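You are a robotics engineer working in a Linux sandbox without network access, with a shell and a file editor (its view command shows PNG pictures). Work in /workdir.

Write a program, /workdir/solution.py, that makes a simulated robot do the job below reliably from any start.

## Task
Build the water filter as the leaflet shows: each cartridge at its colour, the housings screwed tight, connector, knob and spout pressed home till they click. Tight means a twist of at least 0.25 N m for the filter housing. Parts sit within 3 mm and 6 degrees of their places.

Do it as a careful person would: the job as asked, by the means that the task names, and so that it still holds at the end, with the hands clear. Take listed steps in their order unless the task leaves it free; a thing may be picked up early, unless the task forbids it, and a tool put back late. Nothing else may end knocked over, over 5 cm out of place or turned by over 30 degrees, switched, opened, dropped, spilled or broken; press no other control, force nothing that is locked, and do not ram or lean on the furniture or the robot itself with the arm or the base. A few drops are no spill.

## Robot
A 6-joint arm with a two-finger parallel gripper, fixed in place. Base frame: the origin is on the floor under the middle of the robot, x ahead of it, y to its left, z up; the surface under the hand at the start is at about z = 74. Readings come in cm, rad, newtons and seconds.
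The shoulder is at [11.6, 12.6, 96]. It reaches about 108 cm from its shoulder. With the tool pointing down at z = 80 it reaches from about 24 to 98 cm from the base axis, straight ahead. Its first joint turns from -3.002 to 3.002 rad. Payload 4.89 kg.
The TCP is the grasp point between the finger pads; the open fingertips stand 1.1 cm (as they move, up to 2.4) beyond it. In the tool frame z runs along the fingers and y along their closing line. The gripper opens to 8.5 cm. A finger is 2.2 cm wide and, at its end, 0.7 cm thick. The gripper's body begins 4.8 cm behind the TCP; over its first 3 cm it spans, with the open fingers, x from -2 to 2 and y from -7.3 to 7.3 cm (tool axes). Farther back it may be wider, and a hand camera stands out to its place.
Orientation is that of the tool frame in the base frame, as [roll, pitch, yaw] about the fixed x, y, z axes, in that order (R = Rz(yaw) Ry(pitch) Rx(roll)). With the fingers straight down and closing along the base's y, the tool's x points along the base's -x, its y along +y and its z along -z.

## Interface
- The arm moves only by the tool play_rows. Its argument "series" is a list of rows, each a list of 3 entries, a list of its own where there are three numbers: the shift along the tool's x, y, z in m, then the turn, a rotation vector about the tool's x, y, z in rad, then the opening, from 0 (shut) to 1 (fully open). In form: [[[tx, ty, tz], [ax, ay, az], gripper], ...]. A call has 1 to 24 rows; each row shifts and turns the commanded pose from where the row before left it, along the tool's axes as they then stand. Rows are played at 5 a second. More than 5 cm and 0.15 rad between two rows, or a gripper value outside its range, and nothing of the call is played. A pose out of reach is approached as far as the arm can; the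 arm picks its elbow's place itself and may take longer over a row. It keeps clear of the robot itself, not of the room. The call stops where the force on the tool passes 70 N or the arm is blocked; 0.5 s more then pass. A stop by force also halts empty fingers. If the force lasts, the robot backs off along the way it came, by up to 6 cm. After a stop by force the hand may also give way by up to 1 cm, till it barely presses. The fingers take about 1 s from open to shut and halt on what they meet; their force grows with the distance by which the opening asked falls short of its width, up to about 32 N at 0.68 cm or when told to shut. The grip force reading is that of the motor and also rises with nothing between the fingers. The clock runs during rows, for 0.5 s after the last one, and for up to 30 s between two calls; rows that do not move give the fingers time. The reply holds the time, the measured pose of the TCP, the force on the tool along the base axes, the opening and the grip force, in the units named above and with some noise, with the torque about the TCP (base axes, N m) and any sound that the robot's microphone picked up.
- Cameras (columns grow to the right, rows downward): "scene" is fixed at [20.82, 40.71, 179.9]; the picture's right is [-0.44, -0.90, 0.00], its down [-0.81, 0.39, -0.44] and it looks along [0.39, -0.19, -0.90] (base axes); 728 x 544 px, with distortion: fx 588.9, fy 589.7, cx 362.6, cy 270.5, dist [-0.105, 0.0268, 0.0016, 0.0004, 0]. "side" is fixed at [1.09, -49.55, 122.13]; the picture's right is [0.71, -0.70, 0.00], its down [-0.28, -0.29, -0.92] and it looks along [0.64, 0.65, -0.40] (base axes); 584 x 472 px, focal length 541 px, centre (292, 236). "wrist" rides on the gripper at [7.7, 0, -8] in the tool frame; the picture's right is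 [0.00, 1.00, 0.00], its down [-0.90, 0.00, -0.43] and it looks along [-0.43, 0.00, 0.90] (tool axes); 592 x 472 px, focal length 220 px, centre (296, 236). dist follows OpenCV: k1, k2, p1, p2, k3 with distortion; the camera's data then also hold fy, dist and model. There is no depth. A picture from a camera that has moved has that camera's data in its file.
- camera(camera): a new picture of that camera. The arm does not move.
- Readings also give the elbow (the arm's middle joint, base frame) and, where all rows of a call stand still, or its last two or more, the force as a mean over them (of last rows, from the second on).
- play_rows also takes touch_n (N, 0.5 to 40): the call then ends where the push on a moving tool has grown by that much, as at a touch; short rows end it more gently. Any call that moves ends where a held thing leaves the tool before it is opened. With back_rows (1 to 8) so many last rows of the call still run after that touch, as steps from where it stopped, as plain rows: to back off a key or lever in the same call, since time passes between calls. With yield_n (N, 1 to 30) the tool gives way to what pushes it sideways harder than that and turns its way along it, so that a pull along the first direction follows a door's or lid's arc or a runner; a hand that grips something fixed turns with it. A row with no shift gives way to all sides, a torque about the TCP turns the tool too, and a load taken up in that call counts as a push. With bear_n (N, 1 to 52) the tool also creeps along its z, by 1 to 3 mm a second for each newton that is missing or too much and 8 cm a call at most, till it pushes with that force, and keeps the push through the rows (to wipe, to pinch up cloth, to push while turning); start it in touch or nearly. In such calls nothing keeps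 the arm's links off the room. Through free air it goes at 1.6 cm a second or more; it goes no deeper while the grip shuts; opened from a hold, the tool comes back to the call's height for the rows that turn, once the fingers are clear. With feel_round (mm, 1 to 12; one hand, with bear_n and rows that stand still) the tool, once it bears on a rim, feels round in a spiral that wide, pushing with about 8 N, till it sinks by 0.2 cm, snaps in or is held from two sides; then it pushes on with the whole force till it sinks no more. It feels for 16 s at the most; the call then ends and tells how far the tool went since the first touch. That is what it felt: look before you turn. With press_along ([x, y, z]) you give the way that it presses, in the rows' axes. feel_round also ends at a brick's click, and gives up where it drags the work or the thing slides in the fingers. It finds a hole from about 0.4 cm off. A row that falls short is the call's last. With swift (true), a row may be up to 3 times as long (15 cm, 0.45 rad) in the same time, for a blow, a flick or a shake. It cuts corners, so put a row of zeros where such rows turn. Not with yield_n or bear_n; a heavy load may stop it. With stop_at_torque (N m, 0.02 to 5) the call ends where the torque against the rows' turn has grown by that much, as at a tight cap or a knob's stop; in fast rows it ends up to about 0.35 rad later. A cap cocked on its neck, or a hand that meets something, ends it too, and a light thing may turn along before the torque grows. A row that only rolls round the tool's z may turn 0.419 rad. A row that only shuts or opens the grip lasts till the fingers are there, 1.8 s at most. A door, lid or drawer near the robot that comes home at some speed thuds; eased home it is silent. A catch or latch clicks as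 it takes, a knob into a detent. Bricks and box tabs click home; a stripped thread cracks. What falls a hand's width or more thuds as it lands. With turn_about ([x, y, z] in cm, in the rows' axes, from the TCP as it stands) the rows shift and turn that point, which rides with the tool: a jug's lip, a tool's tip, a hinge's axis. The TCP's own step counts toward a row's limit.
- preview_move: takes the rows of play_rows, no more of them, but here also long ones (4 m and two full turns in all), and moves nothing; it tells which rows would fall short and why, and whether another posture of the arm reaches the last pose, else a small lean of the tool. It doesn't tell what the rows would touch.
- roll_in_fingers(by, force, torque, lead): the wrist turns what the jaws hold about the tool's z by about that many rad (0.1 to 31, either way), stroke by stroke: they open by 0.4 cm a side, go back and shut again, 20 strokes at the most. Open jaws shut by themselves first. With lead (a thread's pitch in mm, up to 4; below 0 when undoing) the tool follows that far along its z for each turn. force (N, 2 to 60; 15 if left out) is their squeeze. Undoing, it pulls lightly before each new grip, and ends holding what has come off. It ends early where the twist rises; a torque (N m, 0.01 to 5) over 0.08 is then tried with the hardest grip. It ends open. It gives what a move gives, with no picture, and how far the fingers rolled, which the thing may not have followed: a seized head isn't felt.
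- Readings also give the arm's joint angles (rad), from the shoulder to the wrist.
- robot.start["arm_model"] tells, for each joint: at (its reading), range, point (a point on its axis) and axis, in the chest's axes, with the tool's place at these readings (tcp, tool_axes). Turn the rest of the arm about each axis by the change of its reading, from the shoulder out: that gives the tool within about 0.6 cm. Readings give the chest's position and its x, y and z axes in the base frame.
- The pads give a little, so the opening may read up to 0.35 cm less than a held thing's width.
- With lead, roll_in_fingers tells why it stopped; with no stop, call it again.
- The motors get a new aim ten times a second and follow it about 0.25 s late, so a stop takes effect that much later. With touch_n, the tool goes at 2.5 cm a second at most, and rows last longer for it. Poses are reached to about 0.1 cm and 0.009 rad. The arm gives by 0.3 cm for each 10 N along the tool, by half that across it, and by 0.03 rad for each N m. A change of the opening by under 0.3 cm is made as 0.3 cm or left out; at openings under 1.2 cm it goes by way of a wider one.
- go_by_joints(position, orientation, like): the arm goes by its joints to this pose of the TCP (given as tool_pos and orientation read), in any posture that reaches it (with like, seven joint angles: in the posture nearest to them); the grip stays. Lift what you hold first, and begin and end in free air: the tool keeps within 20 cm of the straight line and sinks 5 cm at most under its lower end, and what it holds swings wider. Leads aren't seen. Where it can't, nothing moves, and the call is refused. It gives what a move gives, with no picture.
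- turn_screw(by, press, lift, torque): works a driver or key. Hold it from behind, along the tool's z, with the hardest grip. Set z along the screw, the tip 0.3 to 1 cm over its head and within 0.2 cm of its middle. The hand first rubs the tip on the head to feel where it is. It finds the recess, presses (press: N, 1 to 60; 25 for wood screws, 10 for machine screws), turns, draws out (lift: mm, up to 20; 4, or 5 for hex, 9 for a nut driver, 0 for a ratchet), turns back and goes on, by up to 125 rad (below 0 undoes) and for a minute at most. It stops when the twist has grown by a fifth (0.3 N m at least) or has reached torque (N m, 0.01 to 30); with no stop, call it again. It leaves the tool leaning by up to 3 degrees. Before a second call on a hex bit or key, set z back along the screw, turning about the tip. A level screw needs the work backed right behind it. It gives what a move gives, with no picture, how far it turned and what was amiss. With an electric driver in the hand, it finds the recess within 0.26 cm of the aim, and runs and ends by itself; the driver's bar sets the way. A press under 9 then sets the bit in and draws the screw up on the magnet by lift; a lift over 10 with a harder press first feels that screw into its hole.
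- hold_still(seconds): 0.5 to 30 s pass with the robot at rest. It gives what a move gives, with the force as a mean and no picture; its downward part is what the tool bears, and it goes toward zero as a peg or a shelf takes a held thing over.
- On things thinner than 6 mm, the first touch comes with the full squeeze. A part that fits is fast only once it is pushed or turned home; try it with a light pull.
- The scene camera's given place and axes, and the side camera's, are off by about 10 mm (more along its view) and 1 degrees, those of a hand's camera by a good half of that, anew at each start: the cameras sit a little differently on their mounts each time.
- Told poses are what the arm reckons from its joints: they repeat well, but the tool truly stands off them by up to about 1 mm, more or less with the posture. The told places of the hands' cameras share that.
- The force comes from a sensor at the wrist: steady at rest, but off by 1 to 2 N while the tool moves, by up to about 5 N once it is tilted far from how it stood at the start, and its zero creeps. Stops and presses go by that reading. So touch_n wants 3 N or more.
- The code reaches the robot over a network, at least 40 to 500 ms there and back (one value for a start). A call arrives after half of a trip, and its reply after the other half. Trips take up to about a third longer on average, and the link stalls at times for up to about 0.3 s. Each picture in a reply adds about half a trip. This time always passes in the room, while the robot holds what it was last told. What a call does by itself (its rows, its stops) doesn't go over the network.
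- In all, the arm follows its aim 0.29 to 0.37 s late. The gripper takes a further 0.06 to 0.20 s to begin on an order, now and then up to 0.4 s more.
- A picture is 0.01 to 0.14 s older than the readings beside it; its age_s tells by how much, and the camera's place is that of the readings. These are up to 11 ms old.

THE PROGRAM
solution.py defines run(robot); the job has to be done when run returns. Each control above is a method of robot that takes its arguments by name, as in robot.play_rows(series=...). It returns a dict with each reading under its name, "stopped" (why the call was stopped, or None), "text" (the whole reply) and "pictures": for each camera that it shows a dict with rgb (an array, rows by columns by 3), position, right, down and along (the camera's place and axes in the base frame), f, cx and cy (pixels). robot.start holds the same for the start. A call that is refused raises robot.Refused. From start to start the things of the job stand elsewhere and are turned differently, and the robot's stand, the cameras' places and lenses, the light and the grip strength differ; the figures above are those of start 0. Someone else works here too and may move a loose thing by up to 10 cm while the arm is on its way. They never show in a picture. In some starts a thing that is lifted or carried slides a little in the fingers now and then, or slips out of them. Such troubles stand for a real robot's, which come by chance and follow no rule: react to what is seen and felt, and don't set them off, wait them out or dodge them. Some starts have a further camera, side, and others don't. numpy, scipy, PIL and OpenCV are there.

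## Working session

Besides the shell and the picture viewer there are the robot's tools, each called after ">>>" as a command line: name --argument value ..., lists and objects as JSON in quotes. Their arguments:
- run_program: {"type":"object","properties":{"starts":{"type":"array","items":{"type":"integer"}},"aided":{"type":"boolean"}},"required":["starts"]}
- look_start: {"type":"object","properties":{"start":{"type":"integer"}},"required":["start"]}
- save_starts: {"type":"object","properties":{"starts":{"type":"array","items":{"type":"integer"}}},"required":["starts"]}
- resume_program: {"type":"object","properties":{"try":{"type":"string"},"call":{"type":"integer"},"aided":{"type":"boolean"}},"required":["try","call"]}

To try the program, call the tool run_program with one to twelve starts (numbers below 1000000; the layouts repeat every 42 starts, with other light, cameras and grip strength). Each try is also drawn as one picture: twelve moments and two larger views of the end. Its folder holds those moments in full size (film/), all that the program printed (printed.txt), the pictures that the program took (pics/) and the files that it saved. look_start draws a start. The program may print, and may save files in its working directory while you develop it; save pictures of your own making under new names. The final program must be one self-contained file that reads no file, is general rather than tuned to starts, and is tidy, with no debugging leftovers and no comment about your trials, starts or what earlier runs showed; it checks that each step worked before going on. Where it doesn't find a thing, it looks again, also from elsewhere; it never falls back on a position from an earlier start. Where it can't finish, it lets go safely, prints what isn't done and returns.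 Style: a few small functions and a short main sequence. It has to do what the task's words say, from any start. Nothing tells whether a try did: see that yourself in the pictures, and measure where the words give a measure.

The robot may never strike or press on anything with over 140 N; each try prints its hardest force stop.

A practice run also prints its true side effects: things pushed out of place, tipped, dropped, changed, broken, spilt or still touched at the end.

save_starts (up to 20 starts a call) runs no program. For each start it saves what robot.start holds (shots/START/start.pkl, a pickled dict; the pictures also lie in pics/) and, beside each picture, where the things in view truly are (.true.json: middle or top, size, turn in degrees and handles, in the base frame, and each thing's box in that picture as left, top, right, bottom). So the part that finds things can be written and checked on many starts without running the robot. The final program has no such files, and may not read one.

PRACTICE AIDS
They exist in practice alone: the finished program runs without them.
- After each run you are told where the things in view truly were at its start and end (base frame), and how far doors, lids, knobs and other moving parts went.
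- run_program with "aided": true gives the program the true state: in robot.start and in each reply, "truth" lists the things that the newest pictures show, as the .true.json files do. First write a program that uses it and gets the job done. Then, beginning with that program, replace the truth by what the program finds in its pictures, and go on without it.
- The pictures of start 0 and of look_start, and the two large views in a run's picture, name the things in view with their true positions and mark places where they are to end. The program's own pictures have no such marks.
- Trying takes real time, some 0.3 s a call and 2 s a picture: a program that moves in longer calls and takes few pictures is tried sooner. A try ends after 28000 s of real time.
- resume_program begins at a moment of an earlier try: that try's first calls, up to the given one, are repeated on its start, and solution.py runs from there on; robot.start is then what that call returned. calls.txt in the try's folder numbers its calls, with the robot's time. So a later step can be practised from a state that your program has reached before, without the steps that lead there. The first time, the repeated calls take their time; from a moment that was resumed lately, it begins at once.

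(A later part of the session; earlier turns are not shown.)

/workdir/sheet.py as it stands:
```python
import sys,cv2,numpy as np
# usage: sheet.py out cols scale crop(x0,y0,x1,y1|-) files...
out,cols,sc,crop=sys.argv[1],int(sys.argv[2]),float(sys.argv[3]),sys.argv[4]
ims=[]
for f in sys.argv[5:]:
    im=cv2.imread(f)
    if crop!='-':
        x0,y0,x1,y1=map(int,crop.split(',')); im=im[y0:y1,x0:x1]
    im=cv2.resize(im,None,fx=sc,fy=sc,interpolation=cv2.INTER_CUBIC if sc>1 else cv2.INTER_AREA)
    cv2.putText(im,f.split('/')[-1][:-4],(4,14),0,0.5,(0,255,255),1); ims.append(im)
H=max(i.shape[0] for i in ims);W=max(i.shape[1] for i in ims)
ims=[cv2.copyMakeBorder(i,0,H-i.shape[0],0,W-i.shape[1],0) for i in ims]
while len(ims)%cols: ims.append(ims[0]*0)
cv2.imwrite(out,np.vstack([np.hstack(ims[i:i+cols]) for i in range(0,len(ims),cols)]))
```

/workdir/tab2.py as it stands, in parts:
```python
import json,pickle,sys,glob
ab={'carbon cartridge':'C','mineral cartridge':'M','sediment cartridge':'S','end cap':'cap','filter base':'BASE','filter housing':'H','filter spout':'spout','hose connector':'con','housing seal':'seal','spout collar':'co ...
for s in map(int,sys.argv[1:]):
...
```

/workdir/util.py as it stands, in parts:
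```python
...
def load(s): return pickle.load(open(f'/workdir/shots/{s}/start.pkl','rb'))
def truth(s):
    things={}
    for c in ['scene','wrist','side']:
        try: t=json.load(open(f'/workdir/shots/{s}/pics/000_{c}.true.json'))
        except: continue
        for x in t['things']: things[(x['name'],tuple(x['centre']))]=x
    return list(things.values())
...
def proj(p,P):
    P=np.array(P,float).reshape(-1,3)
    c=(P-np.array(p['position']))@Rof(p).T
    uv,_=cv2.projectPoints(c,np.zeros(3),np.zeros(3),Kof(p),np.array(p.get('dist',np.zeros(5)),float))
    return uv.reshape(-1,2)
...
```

View /workdir/pics/a.png

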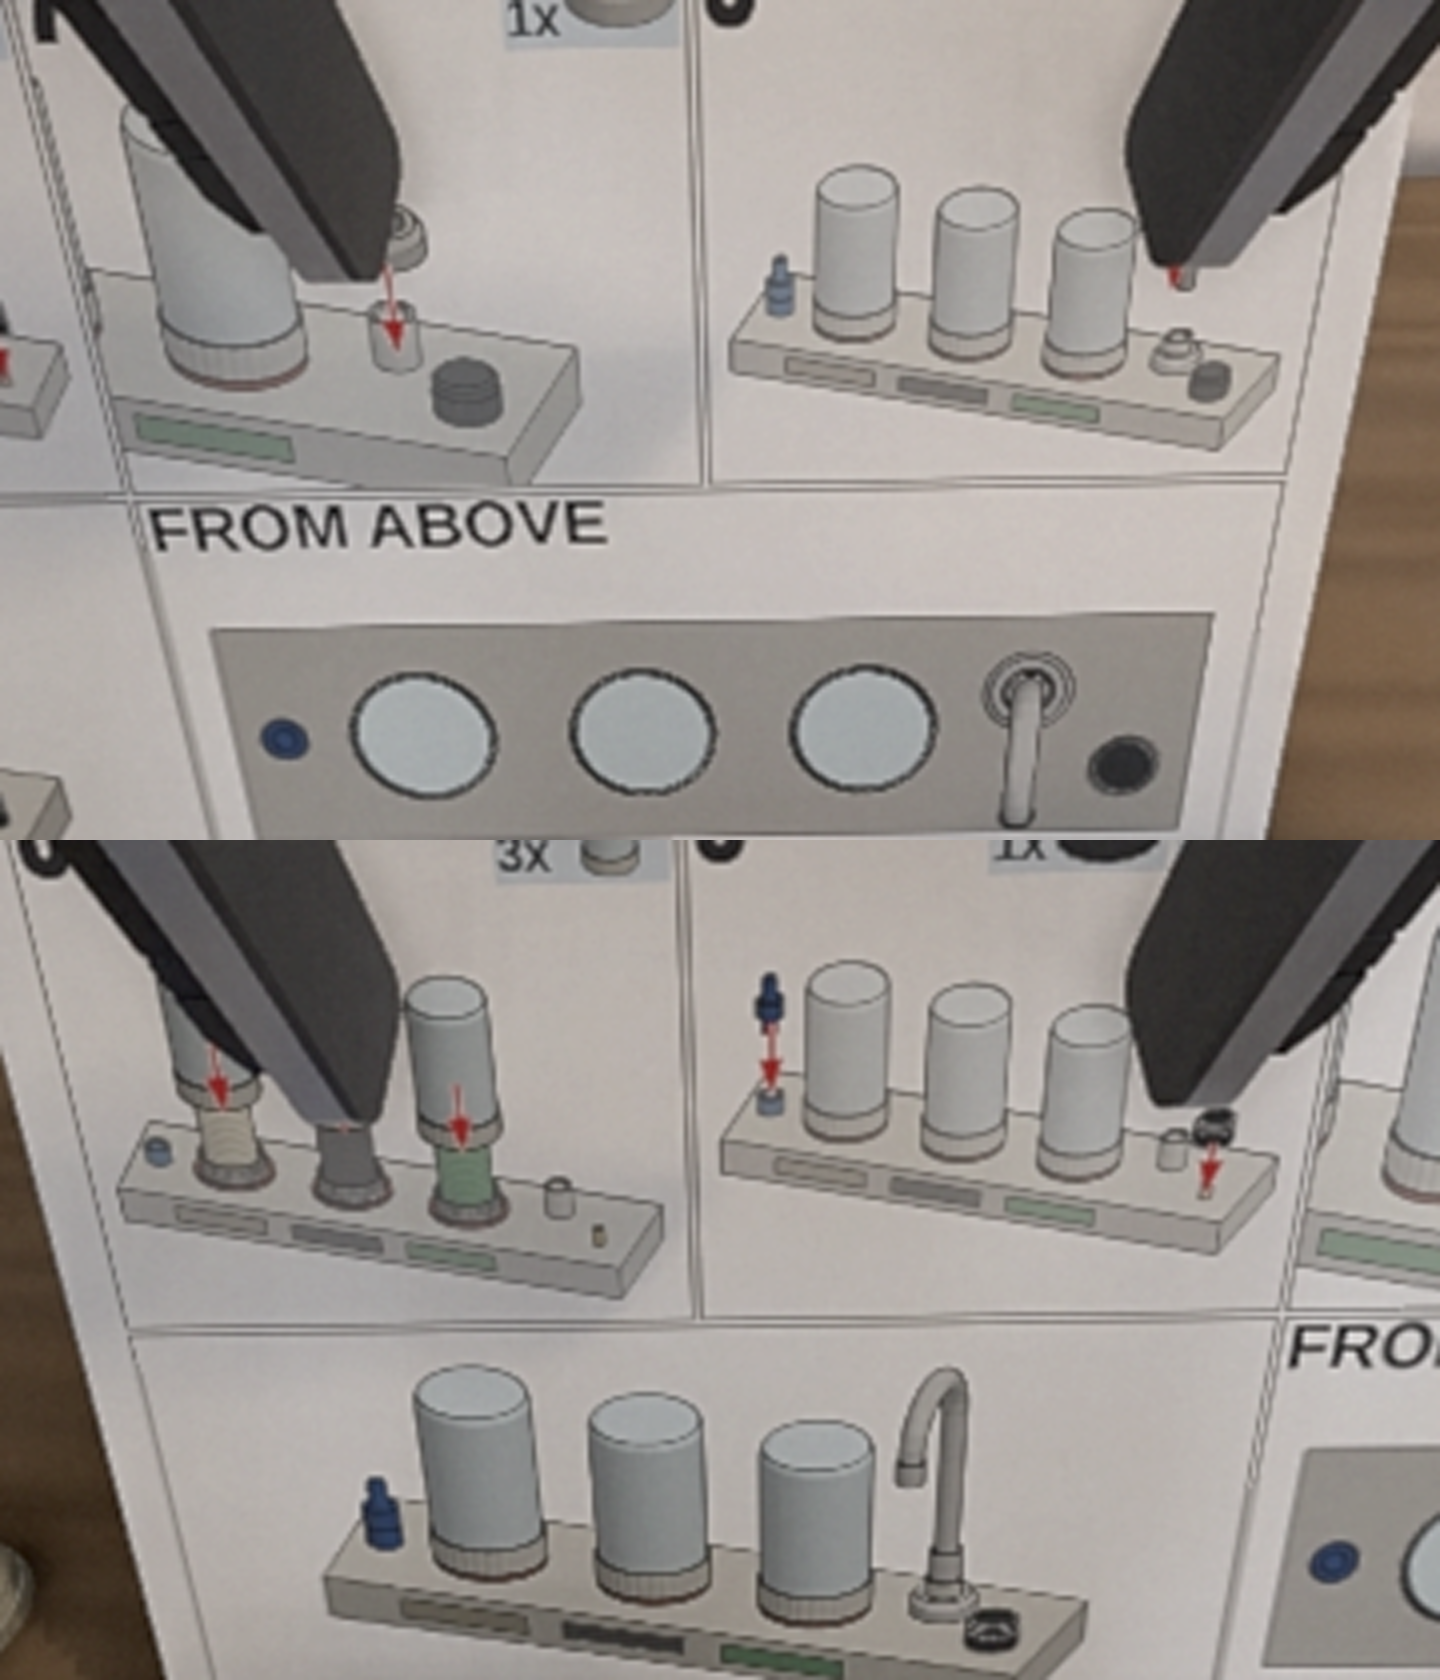

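View /workdir/pics/b.png

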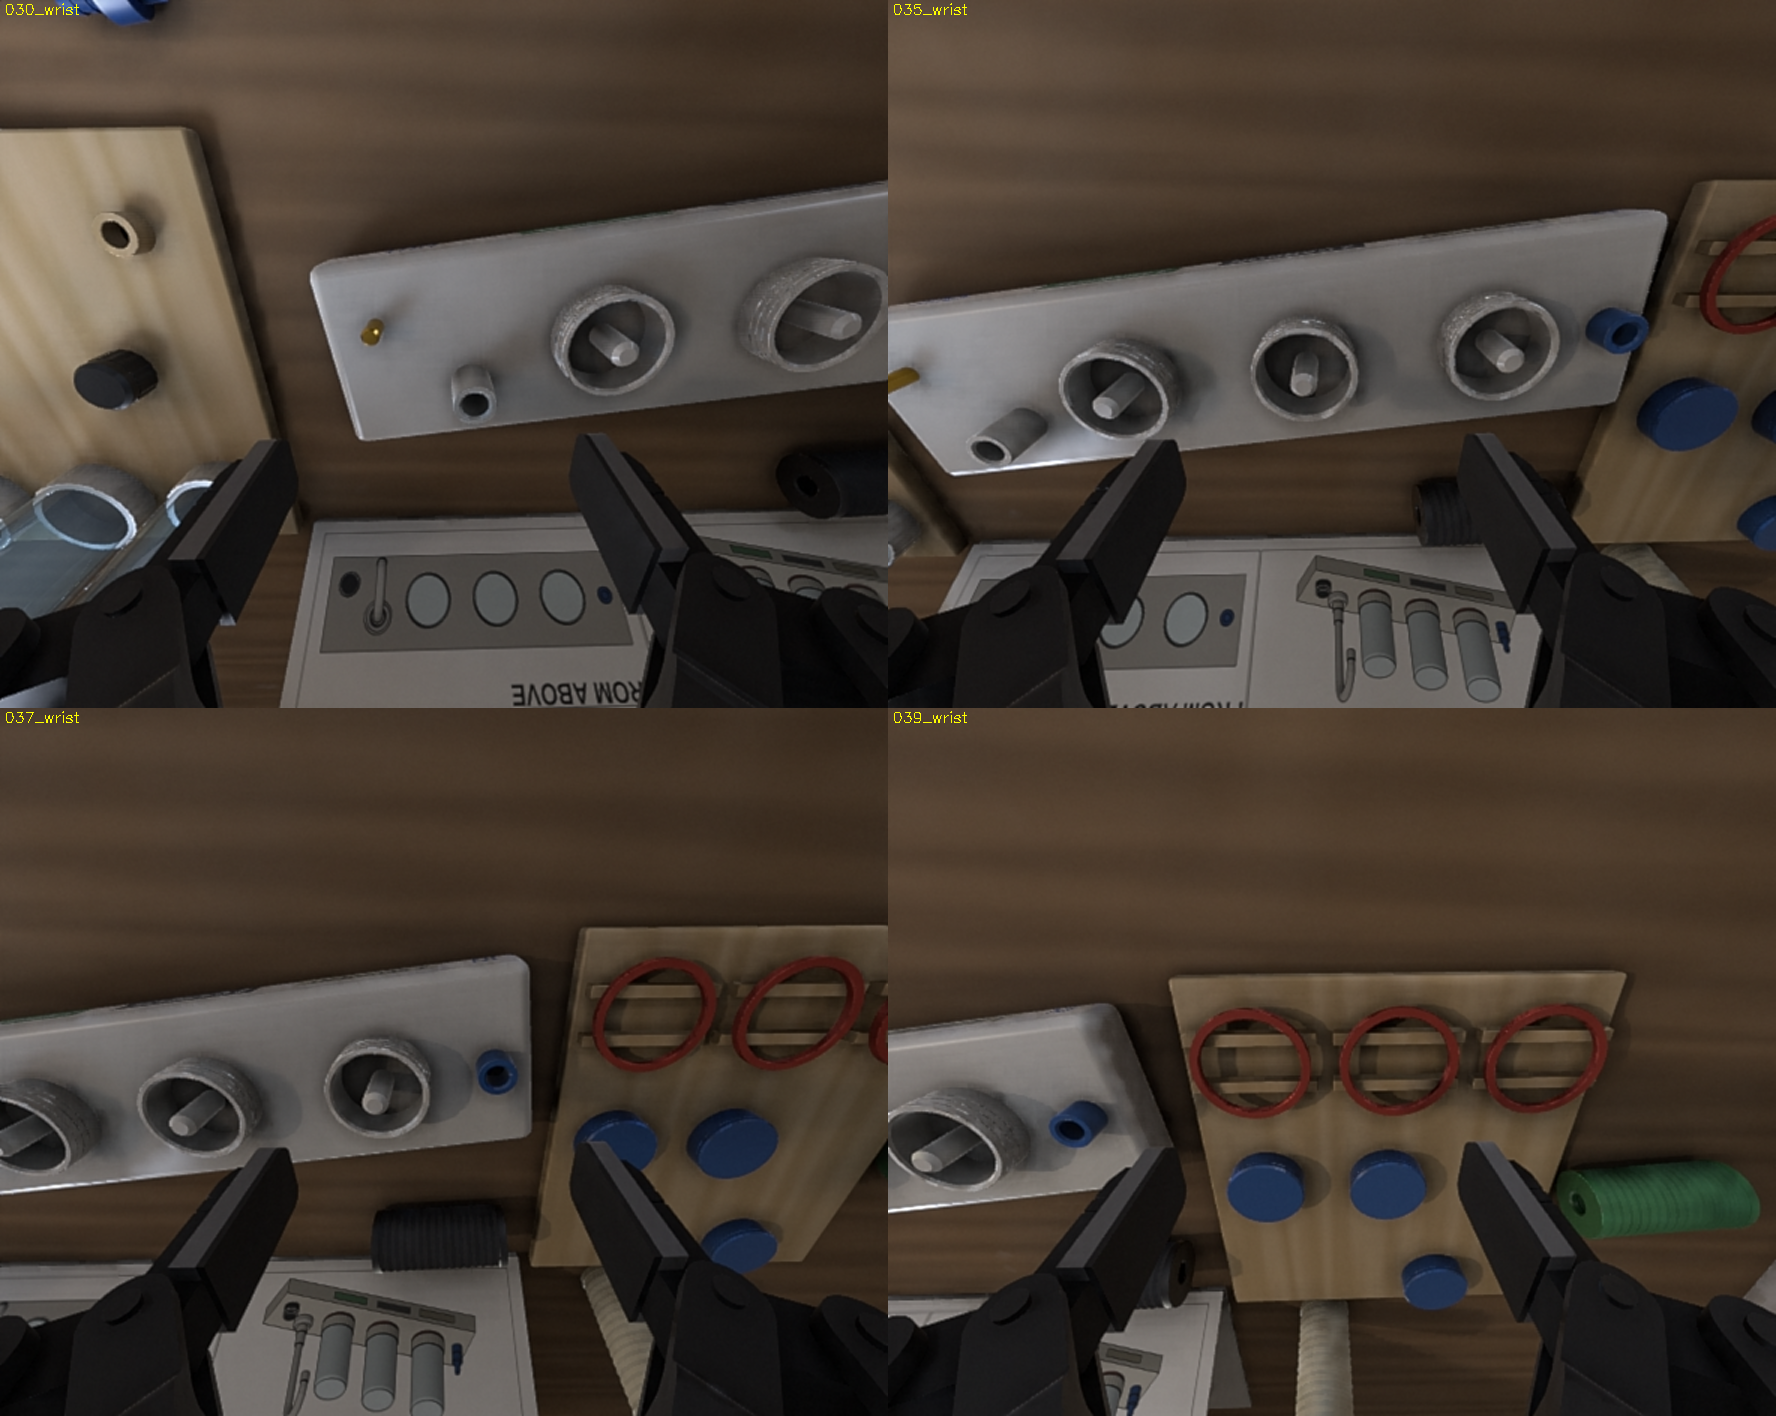

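```bash
cd /workdir; P=runs/005_start0/pics; python3 sheet.py pics/b.png 2 3 150,120,450,360 $P/047_wrist.png $P/049_wrist.png $P/052_wrist.png $P/054_wrist.png; python3 - <<'E'
from util import *
ims=[]
for s in [0,1,2,3,4,5,6,7,8,9,10,11,12,13,14,15,16,17,18,19,20,21,22,23]:
    p=load(s)['pictures']['side']; t=[x for x in truth(s) if x['name']=='filter base'][0]
    u,v=proj(p,t['centre'])[0].astype(int)
    im=cv2.copyMakeBorder(p['rgb'],100,100,100,100,0)[v+60:v+150,u+10:u+190]
    im=cv2.resize(im,None,fx=2.5,fy=2.5,interpolation=cv2.INTER_CUBIC); im=(255*(im/255.)**0.6).astype('u1')
    ims.append(im[:,:,::-1])
cv2.imwrite('pics/a.png',np.vstack([np.hstack(ims[i:i+4]) for i in range(0,24,4)]))
E
```

```text
(no output)
```

View /workdir/pics/b.png

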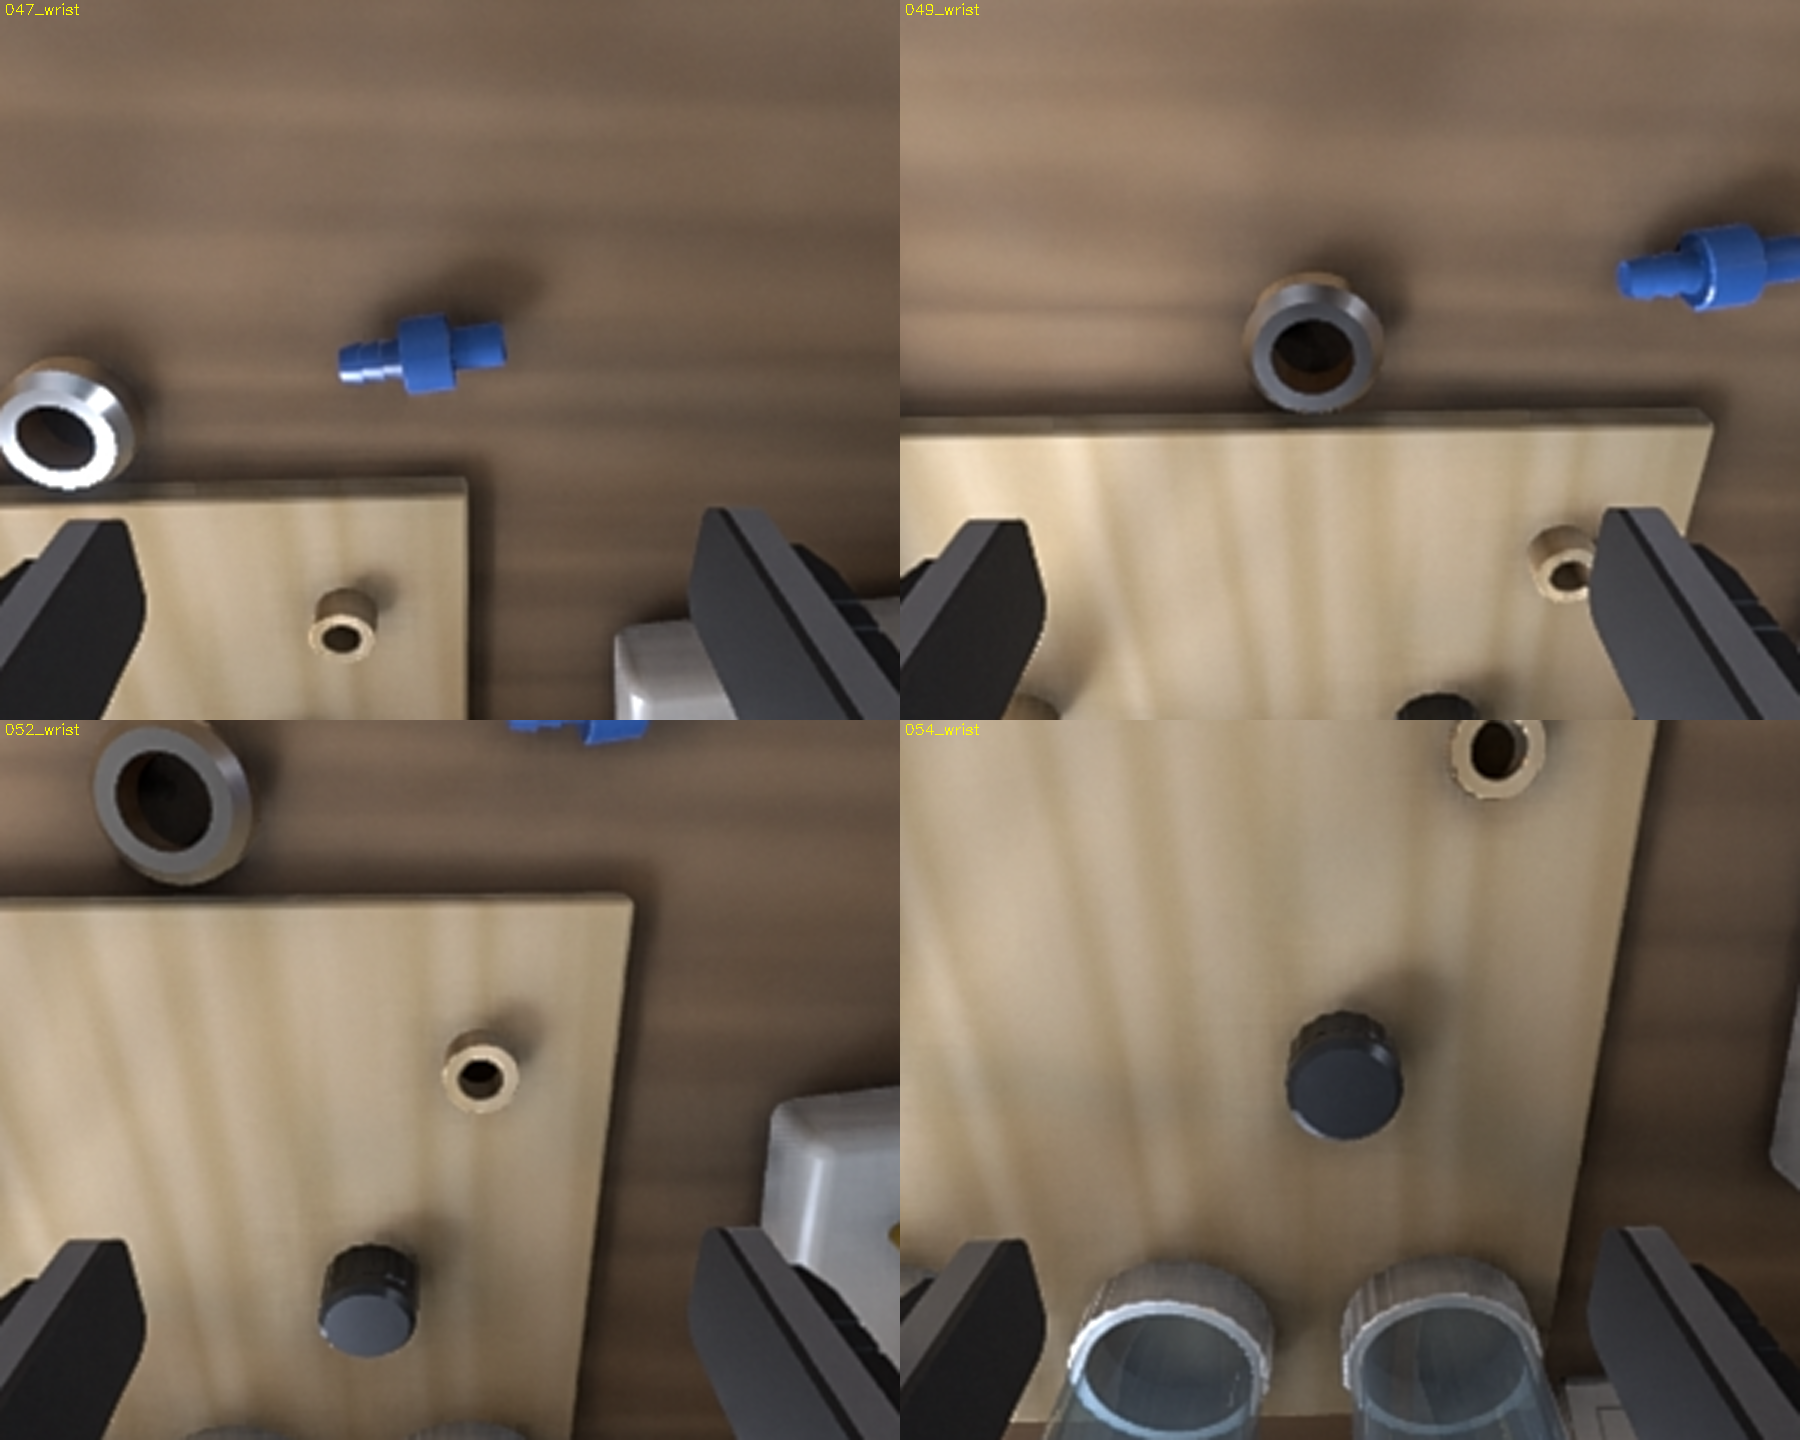

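View /workdir/pics/a.png

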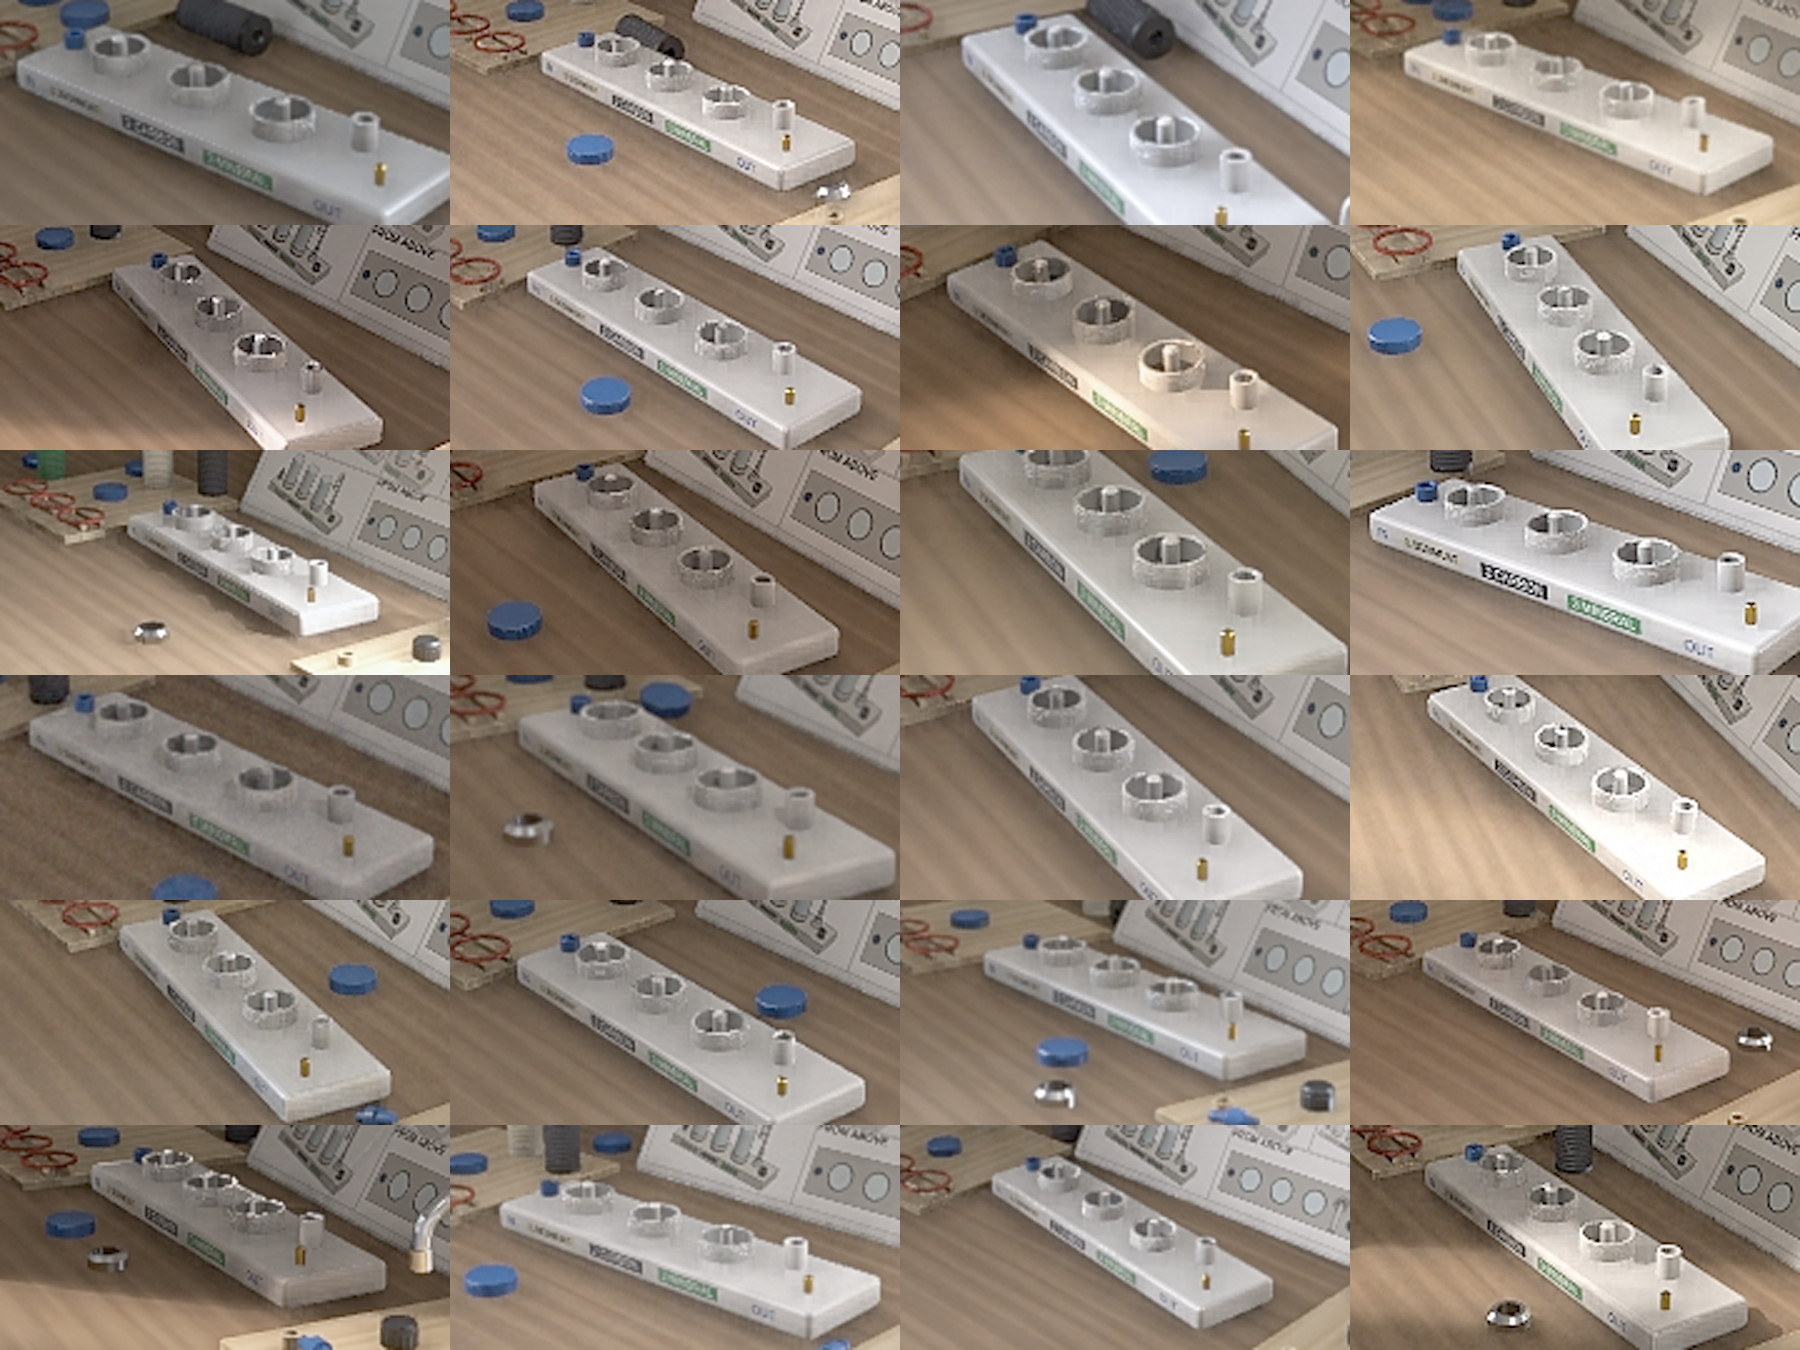

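```bash
cd /workdir; python3 - <<'E'
from util import *
# top-down rectified views in the board frame
def top(s,S=5.5):
    p=load(s)['pictures']['scene']; T=truth(s)
    sp=[x for x in T if x['name']=='filter spout'][0]
    a=np.radians(sp['yaw']+90); c=np.array(sp['centre'][:2])
    R=np.array([[np.cos(a),-np.sin(a)],[np.sin(a),np.cos(a)]])
    X,Y=np.meshgrid(np.arange(42,-30,-1/S),np.arange(110,-35,-1/S),indexing='ij')
    P=np.stack([X,Y],-1)@R.T+c
    P=np.concatenate([P,np.full(X.shape+(1,),76.)],-1)
    uv=proj(p,P.reshape(-1,3)).reshape(X.shape+(2,)).astype('f4')
    im=cv2.remap(p['rgb'],uv[...,0],uv[...,1],cv2.INTER_CUBIC)[:,:,::-1].copy()
    cv2.putText(im,str(s),(5,25),0,0.9,(0,255,255),2)
    return im
for k,g in enumerate([range(6,18),range(18,30),range(30,42)]):
    ims=[top(s,4.4) for s in g]
    cv2.imwrite(f'pics/top{k}.png',np.vstack([np.hstack(ims[i:i+3]) for i in range(0,12,3)]))
E
```

```text
(no output)
```

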